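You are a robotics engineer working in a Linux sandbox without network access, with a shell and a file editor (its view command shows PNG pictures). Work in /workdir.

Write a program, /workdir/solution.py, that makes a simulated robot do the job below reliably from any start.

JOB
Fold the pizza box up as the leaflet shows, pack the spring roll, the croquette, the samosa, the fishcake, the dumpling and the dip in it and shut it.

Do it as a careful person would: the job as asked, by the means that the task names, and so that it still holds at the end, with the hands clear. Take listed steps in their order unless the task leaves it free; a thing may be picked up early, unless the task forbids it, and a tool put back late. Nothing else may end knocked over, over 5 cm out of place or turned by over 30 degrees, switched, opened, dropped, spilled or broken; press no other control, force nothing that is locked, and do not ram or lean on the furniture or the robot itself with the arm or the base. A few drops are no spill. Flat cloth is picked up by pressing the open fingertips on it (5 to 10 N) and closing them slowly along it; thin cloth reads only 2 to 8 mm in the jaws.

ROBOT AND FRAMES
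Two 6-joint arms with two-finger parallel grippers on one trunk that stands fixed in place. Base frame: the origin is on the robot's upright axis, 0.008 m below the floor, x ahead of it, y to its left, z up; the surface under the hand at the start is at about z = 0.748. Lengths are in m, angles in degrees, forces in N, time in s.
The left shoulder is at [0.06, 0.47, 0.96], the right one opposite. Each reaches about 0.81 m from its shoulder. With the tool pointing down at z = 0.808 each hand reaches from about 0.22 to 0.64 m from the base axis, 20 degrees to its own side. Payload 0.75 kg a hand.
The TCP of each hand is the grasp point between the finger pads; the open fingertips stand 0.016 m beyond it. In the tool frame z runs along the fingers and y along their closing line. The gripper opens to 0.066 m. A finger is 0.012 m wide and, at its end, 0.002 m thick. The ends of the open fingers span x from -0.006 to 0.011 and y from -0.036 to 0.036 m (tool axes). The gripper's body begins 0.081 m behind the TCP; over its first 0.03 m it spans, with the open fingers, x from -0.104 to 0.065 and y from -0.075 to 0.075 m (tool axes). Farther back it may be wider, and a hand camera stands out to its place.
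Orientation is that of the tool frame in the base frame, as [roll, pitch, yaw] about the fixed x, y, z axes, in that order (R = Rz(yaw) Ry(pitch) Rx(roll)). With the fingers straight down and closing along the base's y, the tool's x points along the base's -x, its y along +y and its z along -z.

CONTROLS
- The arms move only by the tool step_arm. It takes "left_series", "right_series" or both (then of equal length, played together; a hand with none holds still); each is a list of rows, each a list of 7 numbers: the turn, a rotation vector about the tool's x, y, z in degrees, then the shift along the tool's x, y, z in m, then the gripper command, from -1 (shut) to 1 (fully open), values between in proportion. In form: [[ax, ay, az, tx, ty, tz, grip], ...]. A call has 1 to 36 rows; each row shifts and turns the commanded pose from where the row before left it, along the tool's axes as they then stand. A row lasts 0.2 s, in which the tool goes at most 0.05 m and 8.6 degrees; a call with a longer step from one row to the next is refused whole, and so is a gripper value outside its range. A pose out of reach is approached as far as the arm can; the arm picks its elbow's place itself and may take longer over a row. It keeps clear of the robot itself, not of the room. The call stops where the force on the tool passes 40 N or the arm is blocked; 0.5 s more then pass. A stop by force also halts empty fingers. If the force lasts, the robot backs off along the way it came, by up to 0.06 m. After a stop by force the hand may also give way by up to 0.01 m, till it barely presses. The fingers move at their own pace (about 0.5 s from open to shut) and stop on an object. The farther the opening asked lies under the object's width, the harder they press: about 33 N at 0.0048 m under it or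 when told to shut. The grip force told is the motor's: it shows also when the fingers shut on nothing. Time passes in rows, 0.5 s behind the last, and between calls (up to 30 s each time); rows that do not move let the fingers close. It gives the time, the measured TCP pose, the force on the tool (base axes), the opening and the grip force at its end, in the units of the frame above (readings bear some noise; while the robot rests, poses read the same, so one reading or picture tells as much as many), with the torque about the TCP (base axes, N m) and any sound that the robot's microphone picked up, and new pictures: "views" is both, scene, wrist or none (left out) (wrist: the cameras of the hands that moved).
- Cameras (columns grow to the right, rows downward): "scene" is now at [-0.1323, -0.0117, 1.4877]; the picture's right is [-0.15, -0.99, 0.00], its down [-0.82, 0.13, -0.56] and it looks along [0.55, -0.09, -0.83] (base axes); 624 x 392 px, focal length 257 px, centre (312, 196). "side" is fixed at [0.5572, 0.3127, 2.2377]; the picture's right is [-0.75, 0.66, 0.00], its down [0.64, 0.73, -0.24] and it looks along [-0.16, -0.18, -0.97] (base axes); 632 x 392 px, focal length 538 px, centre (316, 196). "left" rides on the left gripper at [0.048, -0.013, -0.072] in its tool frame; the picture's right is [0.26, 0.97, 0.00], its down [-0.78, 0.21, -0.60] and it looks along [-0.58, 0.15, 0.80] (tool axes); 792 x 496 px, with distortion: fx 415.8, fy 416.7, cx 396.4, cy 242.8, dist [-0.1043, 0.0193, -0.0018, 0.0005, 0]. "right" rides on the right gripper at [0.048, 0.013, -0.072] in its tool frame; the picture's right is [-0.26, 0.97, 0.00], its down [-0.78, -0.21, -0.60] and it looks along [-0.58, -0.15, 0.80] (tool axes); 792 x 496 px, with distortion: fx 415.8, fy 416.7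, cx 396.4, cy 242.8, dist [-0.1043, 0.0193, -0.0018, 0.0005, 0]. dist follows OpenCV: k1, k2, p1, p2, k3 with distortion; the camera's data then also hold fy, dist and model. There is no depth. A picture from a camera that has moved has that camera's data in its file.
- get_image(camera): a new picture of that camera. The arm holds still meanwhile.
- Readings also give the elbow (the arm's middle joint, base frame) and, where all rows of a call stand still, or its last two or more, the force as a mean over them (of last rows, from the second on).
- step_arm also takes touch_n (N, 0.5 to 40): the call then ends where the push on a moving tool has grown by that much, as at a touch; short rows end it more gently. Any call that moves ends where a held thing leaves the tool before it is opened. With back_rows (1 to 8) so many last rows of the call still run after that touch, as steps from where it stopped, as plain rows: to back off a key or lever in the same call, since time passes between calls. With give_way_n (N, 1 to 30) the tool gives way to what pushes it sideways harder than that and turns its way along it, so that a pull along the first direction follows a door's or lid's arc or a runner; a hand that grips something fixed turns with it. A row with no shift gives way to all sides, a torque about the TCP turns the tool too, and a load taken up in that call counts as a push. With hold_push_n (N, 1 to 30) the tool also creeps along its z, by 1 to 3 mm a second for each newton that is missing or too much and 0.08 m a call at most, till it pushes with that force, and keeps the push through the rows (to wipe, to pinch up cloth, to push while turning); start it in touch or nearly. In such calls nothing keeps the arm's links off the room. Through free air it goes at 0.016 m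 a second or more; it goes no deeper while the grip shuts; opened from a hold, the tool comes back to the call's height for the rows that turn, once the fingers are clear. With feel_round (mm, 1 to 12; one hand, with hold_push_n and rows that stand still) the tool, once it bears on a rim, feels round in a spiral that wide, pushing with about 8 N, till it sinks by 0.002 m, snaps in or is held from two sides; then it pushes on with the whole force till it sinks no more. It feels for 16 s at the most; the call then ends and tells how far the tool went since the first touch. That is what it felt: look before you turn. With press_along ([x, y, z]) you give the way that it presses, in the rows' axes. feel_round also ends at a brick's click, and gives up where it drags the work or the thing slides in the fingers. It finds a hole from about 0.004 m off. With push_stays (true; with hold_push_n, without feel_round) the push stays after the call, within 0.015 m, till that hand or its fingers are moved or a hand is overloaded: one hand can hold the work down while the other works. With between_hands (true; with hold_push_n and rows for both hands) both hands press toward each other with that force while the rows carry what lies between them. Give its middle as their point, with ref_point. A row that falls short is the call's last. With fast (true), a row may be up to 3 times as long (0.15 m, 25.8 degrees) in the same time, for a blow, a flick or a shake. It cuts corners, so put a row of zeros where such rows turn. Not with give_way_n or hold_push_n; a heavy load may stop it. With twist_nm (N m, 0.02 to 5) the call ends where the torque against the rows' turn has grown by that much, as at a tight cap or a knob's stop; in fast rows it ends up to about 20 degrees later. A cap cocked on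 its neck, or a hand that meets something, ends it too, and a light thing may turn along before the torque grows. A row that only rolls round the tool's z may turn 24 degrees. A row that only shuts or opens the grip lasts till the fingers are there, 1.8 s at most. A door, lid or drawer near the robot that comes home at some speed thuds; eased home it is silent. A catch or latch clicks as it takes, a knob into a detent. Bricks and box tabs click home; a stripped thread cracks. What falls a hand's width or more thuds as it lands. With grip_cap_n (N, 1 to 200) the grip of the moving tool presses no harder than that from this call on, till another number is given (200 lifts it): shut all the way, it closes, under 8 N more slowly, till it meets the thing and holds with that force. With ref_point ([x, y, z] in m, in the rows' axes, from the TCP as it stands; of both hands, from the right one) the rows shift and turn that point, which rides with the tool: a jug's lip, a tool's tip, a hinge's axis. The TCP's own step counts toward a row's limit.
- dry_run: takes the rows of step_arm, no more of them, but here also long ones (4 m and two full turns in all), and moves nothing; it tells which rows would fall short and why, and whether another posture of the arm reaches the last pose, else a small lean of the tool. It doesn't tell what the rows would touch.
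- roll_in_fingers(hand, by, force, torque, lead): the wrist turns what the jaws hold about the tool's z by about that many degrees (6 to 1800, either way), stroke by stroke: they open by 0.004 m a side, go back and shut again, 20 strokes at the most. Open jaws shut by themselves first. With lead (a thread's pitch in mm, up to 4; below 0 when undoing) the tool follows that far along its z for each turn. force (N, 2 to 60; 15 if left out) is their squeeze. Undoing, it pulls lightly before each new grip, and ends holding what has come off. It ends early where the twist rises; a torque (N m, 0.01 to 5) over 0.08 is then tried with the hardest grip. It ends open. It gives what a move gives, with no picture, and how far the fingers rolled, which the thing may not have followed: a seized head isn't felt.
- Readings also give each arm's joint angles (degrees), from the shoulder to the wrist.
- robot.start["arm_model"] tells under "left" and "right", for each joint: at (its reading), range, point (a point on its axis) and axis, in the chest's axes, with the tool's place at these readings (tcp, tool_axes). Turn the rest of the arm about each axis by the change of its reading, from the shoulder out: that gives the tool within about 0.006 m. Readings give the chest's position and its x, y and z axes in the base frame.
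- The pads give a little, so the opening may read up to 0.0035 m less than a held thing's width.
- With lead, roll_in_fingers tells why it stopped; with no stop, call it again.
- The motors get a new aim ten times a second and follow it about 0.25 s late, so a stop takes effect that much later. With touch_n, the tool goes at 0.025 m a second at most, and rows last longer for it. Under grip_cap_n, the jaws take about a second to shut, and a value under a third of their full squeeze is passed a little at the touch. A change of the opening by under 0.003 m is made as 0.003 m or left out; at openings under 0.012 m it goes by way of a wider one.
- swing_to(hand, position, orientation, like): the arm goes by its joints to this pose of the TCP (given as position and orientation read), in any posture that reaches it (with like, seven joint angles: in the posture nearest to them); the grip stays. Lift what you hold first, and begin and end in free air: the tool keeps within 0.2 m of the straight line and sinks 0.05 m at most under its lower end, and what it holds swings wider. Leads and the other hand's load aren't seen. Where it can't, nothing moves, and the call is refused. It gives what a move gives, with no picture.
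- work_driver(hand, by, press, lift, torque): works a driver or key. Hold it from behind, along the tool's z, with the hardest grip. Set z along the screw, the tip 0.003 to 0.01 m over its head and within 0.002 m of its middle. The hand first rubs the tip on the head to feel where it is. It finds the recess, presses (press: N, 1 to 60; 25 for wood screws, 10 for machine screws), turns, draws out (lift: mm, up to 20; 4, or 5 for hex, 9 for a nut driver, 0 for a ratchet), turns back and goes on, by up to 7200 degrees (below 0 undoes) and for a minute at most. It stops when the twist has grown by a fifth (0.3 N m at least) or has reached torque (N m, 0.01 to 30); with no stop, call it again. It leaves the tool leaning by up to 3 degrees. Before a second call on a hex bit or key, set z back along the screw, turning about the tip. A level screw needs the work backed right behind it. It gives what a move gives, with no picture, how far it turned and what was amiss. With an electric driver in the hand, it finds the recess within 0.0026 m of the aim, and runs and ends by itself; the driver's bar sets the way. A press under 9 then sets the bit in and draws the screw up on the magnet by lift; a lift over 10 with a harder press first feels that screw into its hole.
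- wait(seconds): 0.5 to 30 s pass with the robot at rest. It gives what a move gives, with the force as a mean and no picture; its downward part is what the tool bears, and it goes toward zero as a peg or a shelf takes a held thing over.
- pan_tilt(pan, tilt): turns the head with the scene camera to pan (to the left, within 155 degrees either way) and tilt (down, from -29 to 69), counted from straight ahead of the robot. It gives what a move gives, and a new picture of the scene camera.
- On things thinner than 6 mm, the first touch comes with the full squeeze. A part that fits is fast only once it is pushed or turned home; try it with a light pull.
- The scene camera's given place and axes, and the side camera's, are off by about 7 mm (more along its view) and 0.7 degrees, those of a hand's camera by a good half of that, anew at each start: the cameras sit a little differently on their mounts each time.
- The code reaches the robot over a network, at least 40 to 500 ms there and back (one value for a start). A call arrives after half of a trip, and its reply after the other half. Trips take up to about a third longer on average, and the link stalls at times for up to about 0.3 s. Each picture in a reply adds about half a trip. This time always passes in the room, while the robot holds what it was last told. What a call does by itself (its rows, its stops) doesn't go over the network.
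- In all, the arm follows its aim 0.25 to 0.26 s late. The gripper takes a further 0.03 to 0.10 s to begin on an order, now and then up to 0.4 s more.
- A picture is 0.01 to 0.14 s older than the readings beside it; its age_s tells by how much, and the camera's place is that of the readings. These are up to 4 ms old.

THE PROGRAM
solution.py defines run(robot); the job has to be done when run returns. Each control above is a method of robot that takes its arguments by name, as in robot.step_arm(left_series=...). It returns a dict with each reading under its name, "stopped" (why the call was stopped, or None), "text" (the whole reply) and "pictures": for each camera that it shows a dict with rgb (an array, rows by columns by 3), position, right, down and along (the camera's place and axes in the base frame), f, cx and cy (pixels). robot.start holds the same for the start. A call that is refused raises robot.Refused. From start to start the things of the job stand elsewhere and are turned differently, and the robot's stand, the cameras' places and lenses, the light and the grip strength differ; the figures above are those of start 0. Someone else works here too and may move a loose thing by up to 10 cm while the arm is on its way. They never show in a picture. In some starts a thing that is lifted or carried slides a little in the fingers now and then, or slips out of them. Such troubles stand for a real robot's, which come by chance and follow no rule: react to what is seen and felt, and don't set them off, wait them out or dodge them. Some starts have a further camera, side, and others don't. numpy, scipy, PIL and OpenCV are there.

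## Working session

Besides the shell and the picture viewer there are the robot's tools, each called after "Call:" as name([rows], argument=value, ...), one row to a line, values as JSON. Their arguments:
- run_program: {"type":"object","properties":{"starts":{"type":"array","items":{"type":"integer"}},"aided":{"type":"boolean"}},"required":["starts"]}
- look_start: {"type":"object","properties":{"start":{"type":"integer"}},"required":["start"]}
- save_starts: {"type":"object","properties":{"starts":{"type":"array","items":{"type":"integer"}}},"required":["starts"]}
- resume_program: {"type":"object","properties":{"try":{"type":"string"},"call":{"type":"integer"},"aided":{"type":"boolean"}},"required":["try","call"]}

Start 0 reads:
clock: 0.0
left_position: [0.3463, 0.0664, 1.0279]
left_orientation: [178.8, -0.8, 179.7]
left_wrist_force: [-0.2, 0.5, -0.8]
left_moment: [-0.01, 0.03, -0.02]
left_finger_gap: 0.066
left_finger_force: 0.0
left_joint angles: [54.6, 30.2, 0.0, 52.4, 0.0, 98.8, 54.3]
left_elbow: [0.1769, 0.3052, 1.1889]
right_position: [0.3471, -0.2333, 1.0601]
right_orientation: [-179.2, -0.9, -179.8]
right_wrist_force: [-0.3, 0.6, -0.3]
right_moment: [0.04, -0.01, 0.0]
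right_finger_gap: 0.066
right_finger_force: 0.0
right_joint angles: [39.5, 3.2, 0.0, 86.1, 0.0, 91.9, 39.3]
right_elbow: [0.119, -0.421, 1.2559]
chest position: [-0.0, -0.0001, 0.9599]
chest axes: [[1.0, 0.0005, 0.0], [-0.0005, 1.0, 0.0], [0.0, 0.0, 1.0]]
head pan, tilt: [-8.8, 56.0]
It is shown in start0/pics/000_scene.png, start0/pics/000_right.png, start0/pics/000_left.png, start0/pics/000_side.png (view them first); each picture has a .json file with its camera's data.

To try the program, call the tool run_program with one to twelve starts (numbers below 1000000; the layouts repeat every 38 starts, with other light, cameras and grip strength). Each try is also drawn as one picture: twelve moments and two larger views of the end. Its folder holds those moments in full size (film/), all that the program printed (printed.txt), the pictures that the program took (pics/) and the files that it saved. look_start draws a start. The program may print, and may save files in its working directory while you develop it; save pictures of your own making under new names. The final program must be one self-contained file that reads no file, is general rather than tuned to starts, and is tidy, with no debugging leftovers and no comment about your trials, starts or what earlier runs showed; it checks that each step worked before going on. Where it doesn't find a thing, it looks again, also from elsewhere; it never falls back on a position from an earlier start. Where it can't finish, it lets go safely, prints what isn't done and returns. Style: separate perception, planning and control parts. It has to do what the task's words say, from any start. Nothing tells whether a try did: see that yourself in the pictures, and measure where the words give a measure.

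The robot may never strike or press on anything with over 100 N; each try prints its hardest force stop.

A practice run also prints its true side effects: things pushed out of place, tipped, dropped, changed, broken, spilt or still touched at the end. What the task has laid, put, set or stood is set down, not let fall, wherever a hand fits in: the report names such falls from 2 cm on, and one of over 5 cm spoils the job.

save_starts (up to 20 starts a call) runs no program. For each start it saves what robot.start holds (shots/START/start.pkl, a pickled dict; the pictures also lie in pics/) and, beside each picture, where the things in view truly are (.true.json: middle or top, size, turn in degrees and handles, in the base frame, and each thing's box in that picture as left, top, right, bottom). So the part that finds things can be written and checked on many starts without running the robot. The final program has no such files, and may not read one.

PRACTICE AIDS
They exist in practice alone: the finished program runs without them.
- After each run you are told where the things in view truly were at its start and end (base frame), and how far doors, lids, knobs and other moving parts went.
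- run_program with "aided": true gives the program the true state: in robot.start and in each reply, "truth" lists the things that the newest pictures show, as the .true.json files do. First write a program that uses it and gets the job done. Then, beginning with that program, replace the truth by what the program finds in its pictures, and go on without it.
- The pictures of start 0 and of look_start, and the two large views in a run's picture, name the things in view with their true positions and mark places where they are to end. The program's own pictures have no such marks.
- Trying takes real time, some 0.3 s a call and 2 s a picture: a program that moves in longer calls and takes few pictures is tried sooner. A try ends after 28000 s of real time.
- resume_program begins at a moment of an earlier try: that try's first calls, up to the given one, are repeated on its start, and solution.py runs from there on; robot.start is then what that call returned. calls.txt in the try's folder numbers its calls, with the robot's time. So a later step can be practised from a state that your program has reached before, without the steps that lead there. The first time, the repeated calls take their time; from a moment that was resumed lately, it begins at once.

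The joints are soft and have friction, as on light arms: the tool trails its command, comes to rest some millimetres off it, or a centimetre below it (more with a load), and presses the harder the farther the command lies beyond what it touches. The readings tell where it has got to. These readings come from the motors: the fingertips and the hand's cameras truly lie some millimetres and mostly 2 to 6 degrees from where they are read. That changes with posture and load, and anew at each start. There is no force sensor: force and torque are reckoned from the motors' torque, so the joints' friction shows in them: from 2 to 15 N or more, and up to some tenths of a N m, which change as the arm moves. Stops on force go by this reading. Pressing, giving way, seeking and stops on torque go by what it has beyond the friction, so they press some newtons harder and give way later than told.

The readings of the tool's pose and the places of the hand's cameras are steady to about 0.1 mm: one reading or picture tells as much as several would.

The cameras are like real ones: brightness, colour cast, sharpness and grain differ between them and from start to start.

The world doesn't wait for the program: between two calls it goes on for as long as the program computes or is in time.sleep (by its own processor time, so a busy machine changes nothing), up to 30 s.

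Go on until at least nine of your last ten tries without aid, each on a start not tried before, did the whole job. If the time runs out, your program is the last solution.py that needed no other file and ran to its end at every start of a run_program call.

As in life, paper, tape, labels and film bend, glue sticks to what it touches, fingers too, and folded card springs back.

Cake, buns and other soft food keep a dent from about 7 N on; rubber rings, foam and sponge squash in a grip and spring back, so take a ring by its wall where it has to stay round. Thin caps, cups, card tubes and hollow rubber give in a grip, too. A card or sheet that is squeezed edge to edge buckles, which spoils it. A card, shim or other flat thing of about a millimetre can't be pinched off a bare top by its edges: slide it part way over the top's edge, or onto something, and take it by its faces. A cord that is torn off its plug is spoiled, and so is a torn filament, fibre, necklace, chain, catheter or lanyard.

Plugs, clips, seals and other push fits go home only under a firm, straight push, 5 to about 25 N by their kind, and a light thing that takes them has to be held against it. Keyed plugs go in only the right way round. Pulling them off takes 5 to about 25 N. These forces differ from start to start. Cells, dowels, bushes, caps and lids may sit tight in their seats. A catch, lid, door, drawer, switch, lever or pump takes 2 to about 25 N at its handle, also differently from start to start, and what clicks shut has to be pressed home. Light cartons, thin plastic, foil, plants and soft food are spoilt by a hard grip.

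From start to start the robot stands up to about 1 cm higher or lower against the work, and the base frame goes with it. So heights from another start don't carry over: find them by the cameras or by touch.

```bash
cd /workdir; ls -laR . | head -50; for f in start0/pics/*.json; do echo $f; cat $f; echo; done; nproc; free -g; python3 -c "import sys, numpy, scipy, cv2; print(sys.version, numpy.__version__, scipy.__version__, cv2.__version__)"; pip list 2>/dev/null
```

```text
.:
total 16
drwxr-xr-x  4 agent agent 4096 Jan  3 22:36 .
drwxr-xr-x 22 root  root  4096 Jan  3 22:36 ..
drwxr-xr-x  2 agent agent 4096 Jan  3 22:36 pics
drwxr-xr-x  3 agent agent 4096 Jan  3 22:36 start0

./pics:
total 8
drwxr-xr-x 2 agent agent 4096 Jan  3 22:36 .
drwxr-xr-x 4 agent agent 4096 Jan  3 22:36 ..

./start0:
total 12
drwxr-xr-x 3 agent agent 4096 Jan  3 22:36 .
drwxr-xr-x 4 agent agent 4096 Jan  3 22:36 ..
drwxr-xr-x 2 agent agent 4096 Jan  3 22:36 pics

./start0/pics:
total 1672
drwxr-xr-x 2 agent agent   4096 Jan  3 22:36 .
drwxr-xr-x 3 agent agent   4096 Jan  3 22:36 ..
-rw-r--r-- 1 agent agent    273 Jan  1  1970 000_left.json
-rw-r--r-- 1 agent agent 416265 Jan  1  1970 000_left.png
-rw-r--r-- 1 agent agent    278 Jan  1  1970 000_right.json
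-rw-r--r-- 1 agent agent 501410 Jan  1  1970 000_right.png
-rw-r--r-- 1 agent agent    201 Jan  1  1970 000_scene.json
-rw-r--r-- 1 agent agent 395410 Jan  1  1970 000_scene.png
-rw-r--r-- 1 agent agent    197 Jan  1  1970 000_side.json
-rw-r--r-- 1 agent agent 367038 Jan  1  1970 000_side.png
start0/pics/000_left.json
{"position": [0.2983, 0.0533, 1.101], "right": [-0.2519, 0.9674, 0.023], "down": [0.7848, 0.1903, 0.5898], "along": [0.5663, 0.1666, -0.8072], "f": 415.8, "cx": 396.4, "cy": 242.8, "fy": 416.7, "dist": [-0.1043, 0.0193, -0.0018, 0.0005, 0], "model": "radial", "age_s": 0.1}
start0/pics/000_right.json
{"position": [0.3009, -0.2193, 1.134], "right": [0.2519, 0.9676, -0.0173], "down": [0.7855, -0.194, 0.5877], "along": [0.5653, -0.1616, -0.8089], "f": 415.8, "cx": 396.4, "cy": 242.8, "fy": 416.7, "dist": [-0.1043, 0.0193, -0.0018, 0.0005, 0], "model": "radial", "age_s": 0.096}
start0/pics/000_scene.json
{"position": [-0.1323, -0.0117, 1.4877], "right": [-0.1529, -0.9882, 0.0], "down": [-0.8191, 0.1267, -0.5595], "along": [0.5529, -0.0855, -0.8289], "f": 257.4, "cx": 312.0, "cy": 196.0, "age_s": 0.098}
start0/pics/000_side.json
{"position": [0.5572, 0.3127, 2.2377], "right": [-0.7487, 0.6629, 0.0], "down": [0.643, 0.7264, -0.2426], "along": [-0.1608, -0.1817, -0.9701], "f": 538.5, "cx": 316.0, "cy": 196.0, "age_s": 0.097}
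2
               total        used        free      shared  buff/cache   available
Mem:               3           0           3           0           0           3
Swap:              0           0           0
3.13.15 (main, Aug  5 2026, 12:25:43) [GCC 15.3.0] 2.3.5 1.16.1 4.12.0
```

View /workdir/start0/pics/000_scene.png

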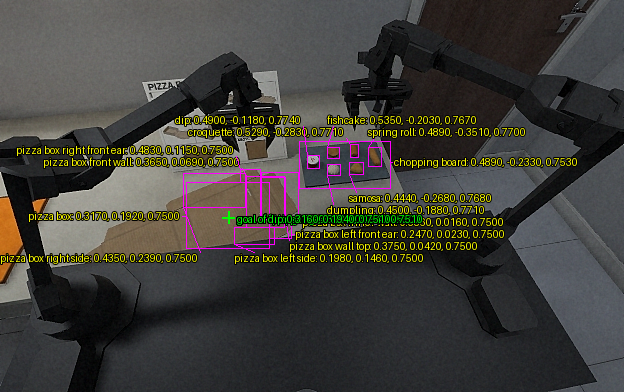

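View /workdir/start0/pics/000_right.png

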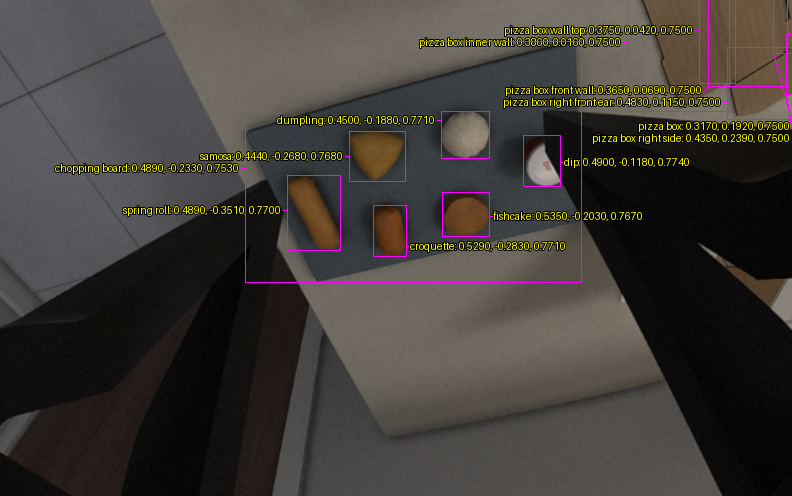

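View /workdir/start0/pics/000_left.png

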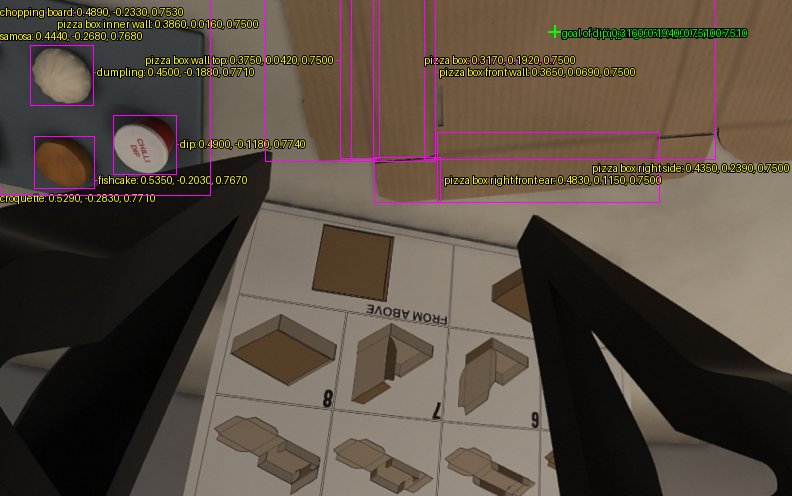

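View /workdir/start0/pics/000_side.png

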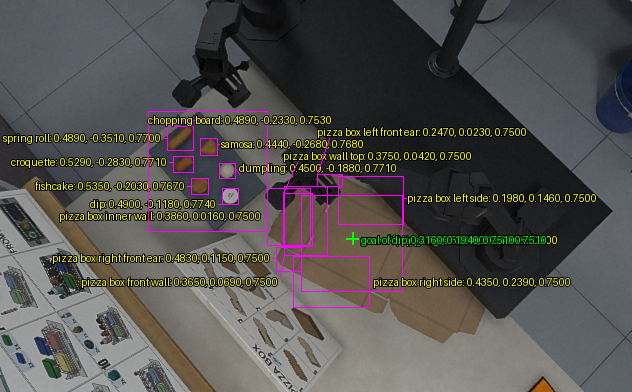

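Call:
save_starts(starts=[0,1,2,3,4,5,6,7,8,9,10,11,12,13,14,15,16,17,18,19])

```text
shots/0: start.pkl, pics/000_scene.true.json, pics/000_right.true.json, pics/000_left.true.json, pics/000_side.true.json
shots/1: start.pkl, pics/000_scene.true.json, pics/000_right.true.json, pics/000_left.true.json, pics/000_side.true.json
shots/2: start.pkl, pics/000_scene.true.json, pics/000_right.true.json, pics/000_left.true.json, pics/000_side.true.json
shots/3: start.pkl, pics/000_scene.true.json, pics/000_right.true.json, pics/000_left.true.json, pics/000_side.true.json
shots/4: start.pkl, pics/000_scene.true.json, pics/000_right.true.json, pics/000_left.true.json, pics/000_side.true.json
shots/5: start.pkl, pics/000_scene.true.json, pics/000_right.true.json, pics/000_left.true.json, pics/000_side.true.json
shots/6: start.pkl, pics/000_scene.true.json, pics/000_right.true.json, pics/000_left.true.json, pics/000_side.true.json
shots/7: start.pkl, pics/000_scene.true.json, pics/000_right.true.json, pics/000_left.true.json, pics/000_side.true.json
shots/8: start.pkl, pics/000_scene.true.json, pics/000_right.true.json, pics/000_left.true.json, pics/000_side.true.json
shots/9: start.pkl, pics/000_scene.true.json, pics/000_right.true.json, pics/000_left.true.json, pics/000_side.true.json
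shots/10: start.pkl, pics/000_scene.true.json, pics/000_right.true.json, pics/000_left.true.json, pics/000_side.true.json
shots/11: start.pkl, pics/000_scene.true.json, pics/000_right.true.json, pics/000_left.true.json, pics/000_side.true.json
shots/12: start.pkl, pics/000_scene.true.json, pics/000_right.true.json, pics/000_left.true.json, pics/000_side.true.json
shots/13: start.pkl, pics/000_scene.true.json, pics/000_right.true.json, pics/000_left.true.json, pics/000_side.true.json
shots/14: start.pkl, pics/000_scene.true.json, pics/000_right.true.json, pics/000_left.true.json, pics/000_side.true.json
shots/15: start.pkl, pics/000_scene.true.json, pics/000_right.true.json, pics/000_left.true.json, pics/000_side.true.json
shots/16: start.pkl, pics/000_scene.true.json, pics/000_right.true.json, pics/000_left.true.json, pics/000_side.true.json
shots/17: start.pkl, pics/000_scene.true.json, pics/000_right.true.json, pics/000_left.true.json, pics/000_side.true.json
shots/18: start.pkl, pics/000_scene.true.json, pics/000_right.true.json, pics/000_left.true.json, pics/000_side.true.json
shots/19: start.pkl, pics/000_scene.true.json, pics/000_right.true.json, pics/000_left.true.json, pics/000_side.true.json
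```

Call:
save_starts(starts=[20,21,22,23,24,25,26,27,28,29,30,31,32,33,34,35,36,37,38,39])

```text
shots/20: start.pkl, pics/000_scene.true.json, pics/000_right.true.json, pics/000_left.true.json, pics/000_side.true.json
shots/21: start.pkl, pics/000_scene.true.json, pics/000_right.true.json, pics/000_left.true.json, pics/000_side.true.json
shots/22: start.pkl, pics/000_scene.true.json, pics/000_right.true.json, pics/000_left.true.json, pics/000_side.true.json
shots/23: start.pkl, pics/000_scene.true.json, pics/000_right.true.json, pics/000_left.true.json, pics/000_side.true.json
shots/24: start.pkl, pics/000_scene.true.json, pics/000_right.true.json, pics/000_left.true.json, pics/000_side.true.json
shots/25: start.pkl, pics/000_scene.true.json, pics/000_right.true.json, pics/000_left.true.json, pics/000_side.true.json
shots/26: start.pkl, pics/000_scene.true.json, pics/000_right.true.json, pics/000_left.true.json, pics/000_side.true.json
shots/27: start.pkl, pics/000_scene.true.json, pics/000_right.true.json, pics/000_left.true.json, pics/000_side.true.json
shots/28: start.pkl, pics/000_scene.true.json, pics/000_right.true.json, pics/000_left.true.json, pics/000_side.true.json
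shots/29: start.pkl, pics/000_scene.true.json, pics/000_right.true.json, pics/000_left.true.json, pics/000_side.true.json
shots/30: start.pkl, pics/000_scene.true.json, pics/000_right.true.json, pics/000_left.true.json, pics/000_side.true.json
shots/31: start.pkl, pics/000_scene.true.json, pics/000_right.true.json, pics/000_left.true.json, pics/000_side.true.json
shots/32: start.pkl, pics/000_scene.true.json, pics/000_right.true.json, pics/000_left.true.json, pics/000_side.true.json
shots/33: start.pkl, pics/000_scene.true.json, pics/000_right.true.json, pics/000_left.true.json, pics/000_side.true.json
shots/34: start.pkl, pics/000_scene.true.json, pics/000_right.true.json, pics/000_left.true.json, pics/000_side.true.json
shots/35: start.pkl, pics/000_scene.true.json, pics/000_right.true.json, pics/000_left.true.json, pics/000_side.true.json
shots/36: start.pkl, pics/000_scene.true.json, pics/000_right.true.json, pics/000_left.true.json, pics/000_side.true.json
shots/37: start.pkl, pics/000_scene.true.json, pics/000_right.true.json, pics/000_left.true.json, pics/000_side.true.json
shots/38: start.pkl, pics/000_scene.true.json, pics/000_right.true.json, pics/000_left.true.json, pics/000_side.true.json
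shots/39: start.pkl, pics/000_scene.true.json, pics/000_right.true.json, pics/000_left.true.json, pics/000_side.true.json
```

```bash
cd /workdir; ls shots/0 shots/0/pics; cat shots/0/pics/000_side.true.json; echo; cat shots/0/pics/000_scene.true.json; python3 -c "
import pickle
s=pickle.load(open('shots/0/start.pkl','rb'))
for k,v in s.items():
    if k=='pictures':
        for c,p in v.items(): print(c,{a:(b if a!='rgb' else b.shape) for a,b in p.items()})
    else: print(repr(k),repr(v))
"
```

```text
shots/0:
pics
start.pkl

shots/0/pics:
000_left.json
000_left.png
000_left.true.json
000_right.json
000_right.png
000_right.true.json
000_scene.json
000_scene.png
000_scene.true.json
000_side.json
000_side.png
000_side.true.json
{"time_s": 0.0, "things": [{"name": "pizza box", "centre": [0.317, 0.192, 0.75], "size": [0.203, 0.213, 0.003], "yaw": 21.0, "tilt": 0, "foot_top_z": [0.748, 0.751], "box": [301, 195, 402, 291]}, {"name": "spring roll", "centre": [0.489, -0.351, 0.77], "size": [0.085, 0.027, 0.024], "yaw": 4.0, "tilt": 0, "foot_top_z": [0.758, 0.782], "box": [167, 126, 193, 150]}, {"name": "pizza box inside", "top": [0.316, 0.194, 0.751], "size": [0.176, 0.176], "yaw": 21.0}, {"name": "croquette", "centre": [0.529, -0.283, 0.771], "size": [0.056, 0.029, 0.026], "yaw": -5.0, "tilt": 0, "foot_top_z": [0.758, 0.784], "box": [173, 156, 193, 172]}, {"name": "samosa", "centre": [0.444, -0.268, 0.768], "size": [0.052, 0.051, 0.02], "yaw": 10.0, "tilt": 0, "foot_top_z": [0.758, 0.779], "box": [200, 138, 217, 155]}, {"name": "fishcake", "centre": [0.535, -0.203, 0.767], "size": [0.048, 0.047, 0.018], "yaw": 0.0, "tilt": 0, "foot_top_z": [0.758, 0.776], "box": [191, 178, 208, 194]}, {"name": "dumpling", "centre": [0.45, -0.188, 0.771], "size": [0.044, 0.044, 0.026], "yaw":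 -8.0, "tilt": 0, "foot_top_z": [0.758, 0.784], "box": [219, 163, 235, 178]}, {"name": "dip", "centre": [0.49, -0.118, 0.774], "size": [0.044, 0.044, 0.031], "yaw": 15.0, "tilt": 0, "foot_top_z": [0.758, 0.789], "box": [222, 188, 238, 204]}, {"name": "pizza box front wall", "centre": [0.365, 0.069, 0.75], "moves": "turns", "axis": [-0.93, -0.36, 0.0], "pivot": [0.355, 0.093, 0.75], "now": -0.0, "shut_open": [90.0, 0.0], "box": [284, 186, 327, 255]}, {"name": "pizza box wall top", "centre": [0.375, 0.042, 0.75], "moves": "turns", "axis": [-0.93, -0.36, 0.0], "pivot": [0.374, 0.045, 0.75], "now": -0.0, "shut_open": [90.0, 0.0], "box": [283, 193, 312, 246]}, {"name": "pizza box inner wall", "centre": [0.386, 0.016, 0.75], "handles": [[0.392, 0.0, 0.75]], "moves": "turns", "axis": [-0.93, -0.36, 0.0], "pivot": [0.377, 0.039, 0.75], "now": 0.0, "shut_open": [90.0, 0.0], "box": [267, 188, 310, 245]}, {"name": "pizza box left front ear", "centre": [0.247, 0.023, 0.75], "handles": [[0.264, 0.005, 0.75]], "moves": "turns", "axis": [-0.93, -0.36, 0.0], "pivot": [0.235, 0.05, 0.75], "now": -0.0, "shut_open": [90.0, 0.0], "box": [317, 174, 342, 186]}, {"name": "pizza box right front ear", "centre": [0.483, 0.115, 0.75], "handles": [[0.488, 0.092, 0.75]], "moves": "turns", "axis": [-0.93, -0.36, 0.0], "pivot": [0.473, 0.143, 0.75], "now": -0.0, "shut_open": [90.0, 0.0], "box": [276, 247, 301, 271]}, {"name": "pizza box left side", "centre": [0.198, 0.146, 0.75], "moves": "turns", "axis": [-0.36, 0.93, 0.0], "pivot": [0.222, 0.155, 0.75], "now": 0.0, "shut_open": [90.0, 0.0], "box": [338, 176, 403, 224]}, {"name": "pizza box right side", "centre": [0.435, 0.239, 0.75], "moves": "turns", "axis": [0.36, -0.93, 0.0], "pivot": [0.411, 0.229, 0.75], "now": 0.0, "shut_open": [90.0, 0.0], "box":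 [293, 256, 369, 307]}, {"name": "chopping board", "centre": [0.489, -0.233, 0.753], "size": [0.19, 0.31, 0.01], "yaw": 0.0, "tilt": 0, "foot_top_z": [0.748, 0.758], "box": [148, 111, 267, 231]}]}
{"time_s": 0.0, "things": [{"name": "pizza box", "centre": [0.317, 0.192, 0.75], "size": [0.203, 0.213, 0.003], "yaw": 21.0, "tilt": 0, "foot_top_z": [0.748, 0.751], "box": [186, 182, 269, 248]}, {"name": "spring roll", "centre": [0.489, -0.351, 0.77], "size": [0.085, 0.027, 0.024], "yaw": 4.0, "tilt": 0, "foot_top_z": [0.758, 0.782], "box": [368, 147, 381, 166]}, {"name": "pizza box inside", "top": [0.316, 0.194, 0.751], "size": [0.176, 0.176], "yaw": 21.0}, {"name": "croquette", "centre": [0.529, -0.283, 0.771], "size": [0.056, 0.029, 0.026], "yaw": -5.0, "tilt": 0, "foot_top_z": [0.758, 0.784], "box": [350, 144, 358, 157]}, {"name": "samosa", "centre": [0.444, -0.268, 0.768], "size": [0.052, 0.051, 0.02], "yaw": 10.0, "tilt": 0, "foot_top_z": [0.758, 0.779], "box": [349, 162, 363, 174]}, {"name": "fishcake", "centre": [0.535, -0.203, 0.767], "size": [0.048, 0.047, 0.018], "yaw": 0.0, "tilt": 0, "foot_top_z": [0.758, 0.776], "box": [327, 147, 339, 158]}, {"name": "dumpling", "centre": [0.45, -0.188, 0.771], "size": [0.044, 0.044, 0.026], "yaw": -8.0, "tilt": 0, "foot_top_z": [0.758, 0.784], "box": [327, 164, 340, 175]}, {"name": "dip", "centre": [0.49, -0.118, 0.774], "size": [0.044, 0.044, 0.031], "yaw": 15.0, "tilt": 0, "foot_top_z": [0.758, 0.789], "box": [307, 155, 319, 168]}, {"name": "pizza box front wall", "centre": [0.365, 0.069, 0.75], "moves": "turns", "axis": [-0.93, -0.36, 0.0], "pivot": [0.355, 0.093, 0.75], "now": -0.0, "shut_open": [90.0, 0.0], "box": [246, 176, 284, 227]}, {"name": "pizza box wall top", "centre": [0.375, 0.042, 0.75], "moves": "turns", "axis":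 [-0.93, -0.36, 0.0], "pivot": [0.374, 0.045, 0.75], "now": -0.0, "shut_open": [90.0, 0.0], "box": [260, 177, 285, 219]}, {"name": "pizza box inner wall", "centre": [0.386, 0.016, 0.75], "handles": [[0.392, 0.0, 0.75]], "moves": "turns", "axis": [-0.93, -0.36, 0.0], "pivot": [0.377, 0.039, 0.75], "now": 0.0, "shut_open": [90.0, 0.0], "box": [261, 172, 298, 218]}, {"name": "pizza box left front ear", "centre": [0.247, 0.023, 0.75], "handles": [[0.264, 0.005, 0.75]], "moves": "turns", "axis": [-0.93, -0.36, 0.0], "pivot": [0.235, 0.05, 0.75], "now": -0.0, "shut_open": [90.0, 0.0], "box": [269, 220, 291, 238]}, {"name": "pizza box right front ear", "centre": [0.483, 0.115, 0.75], "handles": [[0.488, 0.092, 0.75]], "moves": "turns", "axis": [-0.93, -0.36, 0.0], "pivot": [0.473, 0.143, 0.75], "now": -0.0, "shut_open": [90.0, 0.0], "box": [240, 169, 260, 182]}, {"name": "pizza box left side", "centre": [0.198, 0.146, 0.75], "moves": "turns", "axis": [-0.36, 0.93, 0.0], "pivot": [0.222, 0.155, 0.75], "now": 0.0, "shut_open": [90.0, 0.0], "box": [234, 227, 274, 244]}, {"name": "pizza box right side", "centre": [0.435, 0.239, 0.75], "moves": "turns", "axis": [0.36, -0.93, 0.0], "pivot": [0.411, 0.229, 0.75], "now": 0.0, "shut_open": [90.0, 0.0], "box": [183, 173, 245, 207]}, {"name": "chopping board", "centre": [0.489, -0.233, 0.753], "size": [0.19, 0.31, 0.01], "yaw": 0.0, "tilt": 0, "foot_top_z": [0.748, 0.758], "box": [299, 141, 390, 188]}]}'stopped' None
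'text' 'clock: 0.0\nleft_position: [0.3463, 0.0664, 1.0279]\nleft_orientation: [178.8, -0.8, 179.7]\nleft_wrist_force: [-0.2, 0.5, -0.8]\nleft_moment: [-0.01, 0.03, -0.02]\nleft_finger_gap: 0.066\nleft_finger_force: 0.0\nleft_joint angles: [54.6, 30.2, 0.0, 52.4, 0.0, 98.8, 54.3]\nleft_elbow: [0.1769, 0.3052, 1.1889]\nright_position: [0.3471, -0.2333, 1.0601]\nright_orientation: [-179.2, -0.9, -179.8]\nright_wrist_force: [-0.3, 0.6, -0.3]\nright_moment: [0.04, -0.01, 0.0]\nright_finger_gap: 0.066\nright_finger_force: 0.0\nright_joint angles: [39.5, 3.2, 0.0, 86.1, 0.0, 91.9, 39.3]\nright_elbow: [0.119, -0.421, 1.2559]\nchest position: [-0.0, -0.0001, 0.9599]\nchest axes: [[1.0, 0.0005, 0.0], [-0.0005, 1.0, 0.0], [0.0, 0.0, 1.0]]\nhead pan, tilt: [-8.8, 56.0]'
'clock' 0.0
'left_position' [0.3463, 0.0664, 1.0279]
'left_orientation' [178.8, -0.8, 179.7]
'left_wrist_force' [-0.2, 0.5, -0.8]
'left_moment' [-0.01, 0.03, -0.02]
'left_finger_gap' 0.066
'left_finger_force' 0.0
'left_joint angles' [54.6, 30.2, 0.0, 52.4, 0.0, 98.8, 54.3]
'left_elbow' [0.1769, 0.3052, 1.1889]
'right_position' [0.3471, -0.2333, 1.0601]
'right_orientation' [-179.2, -0.9, -179.8]
'right_wrist_force' [-0.3, 0.6, -0.3]
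'right_moment' [0.04, -0.01, 0.0]
'right_finger_gap' 0.066
'right_finger_force' 0.0
'right_joint angles' [39.5, 3.2, 0.0, 86.1, 0.0, 91.9, 39.3]
'right_elbow' [0.119, -0.421, 1.2559]
'chest position' [-0.0, -0.0001, 0.9599]
'chest axes' [[1.0, 0.0005, 0.0], [-0.0005, 1.0, 0.0], [0.0, 0.0, 1.0]]
'head pan, tilt' [-8.8, 56.0]
scene {'position': array([-0.1323, -0.0117,  1.4877]), 'right': array([-0.1529, -0.9882,  0.    ]), 'down': array([-0.8191,  0.1267, -0.5595]), 'along': array([ 0.5529, -0.0855, -0.8289]), 'f': 257.4, 'cx': 312.0, 'cy': 196.0, 'age_s': 0.098, 'rgb': (392, 624, 3)}
right {'position': array([ 0.3009, -0.2193,  1.134 ]), 'right': array([ 0.2519,  0.9676, -0.0173]), 'down': array([ 0.7855, -0.194 ,  0.5877]), 'along': array([ 0.5653, -0.1616, -0.8089]), 'f': 415.8, 'cx': 396.4, 'cy': 242.8, 'fy': 416.7, 'dist': array([-0.1043,  0.0193, -0.0018,  0.0005,  0.    ]), 'model': 'radial', 'age_s': 0.096, 'rgb': (496, 792, 3)}
left {'position': array([0.2983, 0.0533, 1.101 ]), 'right': array([-0.2519,  0.9674,  0.023 ]), 'down': array([0.7848, 0.1903, 0.5898]), 'along': array([ 0.5663,  0.1666, -0.8072]), 'f': 415.8, 'cx': 396.4, 'cy': 242.8, 'fy': 416.7, 'dist': array([-0.1043,  0.0193, -0.0018,  0.0005,  0.    ]), 'model': 'radial', 'age_s': 0.1, 'rgb': (496, 792, 3)}
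side {'position': array([0.5572, 0.3127, 2.2377]), 'right': array([-0.7487,  0.6629,  0.    ]), 'down': array([ 0.643 ,  0.7264, -0.2426]), 'along': array([-0.1608, -0.1817, -0.9701]), 'f': 538.5, 'cx': 316.0, 'cy': 196.0, 'age_s': 0.097, 'rgb': (392, 632, 3)}
'arm_model' {'left': {'at': [54.63, 30.25, 0.0, 52.42, 0.04, 98.8, 54.29], 'range': [[-175.0, 175.0], [-104.0, 70.0], [0.0, 0.0], [2.0, 178.0], [-175.0, 175.0], [-105.0, 126.0], [-175.0, 175.0]], 'point': [[0.06, 0.47, -0.0481], [0.06, 0.47, 0.0], [0.06, 0.47, 0.0], [0.1773, 0.3048, 0.2292], [0.2921, 0.1431, 0.2547], [0.3495, 0.0622, 0.2674], [0.3479, 0.0643, 0.1627]], 'axis': [[0.0, 0.0, -1.0], [0.8154, 0.5789, 0.0], [0.0, 0.0, 0.0], [0.8154, 0.5789, 0.0], [-0.5741, 0.8087, -0.1276], [0.8155, 0.5788, -0.0007], [0.0154, -0.0205, 0.9997]], 'slides': [False, False, False, False, False, False, False], 'tcp': [0.3465, 0.0663, 0.0678], 'tool_axes': [[-0.9999, 0.0051, 0.0147], [0.0054, 0.9998, 0.0204], [-0.0146, 0.0205, -0.9997]]}, 'right': {'at': [39.5, 3.21, 0.0, 86.14, 0.02, 91.87, 39.27], 'range': [[-175.0, 175.0], [-104.0, 70.0], [0.0, 0.0], [2.0, 178.0], [-175.0, 175.0], [-105.0, 126.0], [-175.0, 175.0]], 'point': [[0.06, -0.47, -0.048], [0.06, -0.47, 0.0], [0.06, -0.47, 0.0], [0.1188, -0.4215, 0.2962], [0.2732, -0.2943, 0.2984], [0.3503, -0.2307, 0.2996], [0.3486, -0.2321, 0.1948]], 'axis': [[0.0, 0.0, 1.0], [-0.6361, 0.7716, 0.0], [0.0, 0.0, 0.0], [-0.6361, 0.7716, 0.0], [0.7715, 0.6361, 0.0113], [-0.6361, 0.7716, 0.0004], [-0.0167, -0.0133, -0.9998]], 'slides': [False, False, False, False, False, False, False], 'tcp': [0.347, -0.2333, 0.0999], 'tool_axes': [[-0.9999, -0.0031, 0.016], [-0.0034, 0.9999, -0.0133], [-0.0159, -0.0133, -0.9998]]}}
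```

```bash
cd /workdir; cat > summ.py <<'E'
import json,pickle,glob,numpy as np
for s in range(40):
    th={}
    for f in glob.glob(f'shots/{s}/pics/*.true.json'):
        for t in json.load(open(f))['things']: th[t['name']]=t
    st=pickle.load(open(f'shots/{s}/start.pkl','rb'))
    b=th.get('pizza box',{}); c=th.get('chopping board',{})
    print(s,'box',b.get('centre'),b.get('size'),b.get('yaw'),'board',c.get('centre'),c.get('size'),c.get('yaw'),list(st['pictures']),st['left_position'],st['right_position'],st['head pan, tilt'], st['chest position'])
    fw=th['pizza box front wall']; wt=th['pizza box wall top']; iw=th['pizza box inner wall']
    print('    fw',fw['pivot'],fw['axis'],round(np.linalg.norm(np.subtract(fw['pivot'],wt['pivot'])),4),round(np.linalg.norm(np.subtract(iw['pivot'],wt['pivot'])),4),[n for n in th if not n.startswith('pizza box')], len(th))
E
python3 summ.py
```

```text
0 box [0.317, 0.192, 0.75] [0.203, 0.213, 0.003] 21.0 board [0.489, -0.233, 0.753] [0.19, 0.31, 0.01] 0.0 ['scene', 'right', 'left', 'side'] [0.3463, 0.0664, 1.0279] [0.3471, -0.2333, 1.0601] [-8.8, 56.0] [-0.0, -0.0001, 0.9599]
    fw [0.355, 0.093, 0.75] [-0.93, -0.36, 0.0] 0.0516 0.0067 ['spring roll', 'croquette', 'samosa', 'fishcake', 'dumpling', 'dip', 'chopping board'] 16Traceback (most recent call last):
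  File "/workdir/summ.py", line 8, in <module>
    print(s,'box',b.get('centre'),b.get('size'),b.get('yaw'),'board',c.get('centre'),c.get('size'),c.get('yaw'),list(st['pictures']),st['left_position'],st['right_position'],st['head pan, tilt'], st['chest position'])
                                                                                                                                                                              ~~^^^^^^^^^^^^^^^^^^
KeyError: 'head pan, tilt'
```

```bash
cd /workdir; python3 -c "
from PIL import Image
ims=[Image.open(f'shots/{s}/pics/000_scene.png') for s in range(9)]
W=Image.new('RGB',(624*3,392*3))
for i,im in enumerate(ims): W.paste(im,((i%3)*624,(i//3)*392))
W.save('/tmp/m.png')
im=Image.open('shots/0/pics/000_side.png').crop((130,90,510,392)).resize((1520,1208),Image.LANCZOS); im.save('/tmp/m2.png')
"
```

```text
(no output)
```

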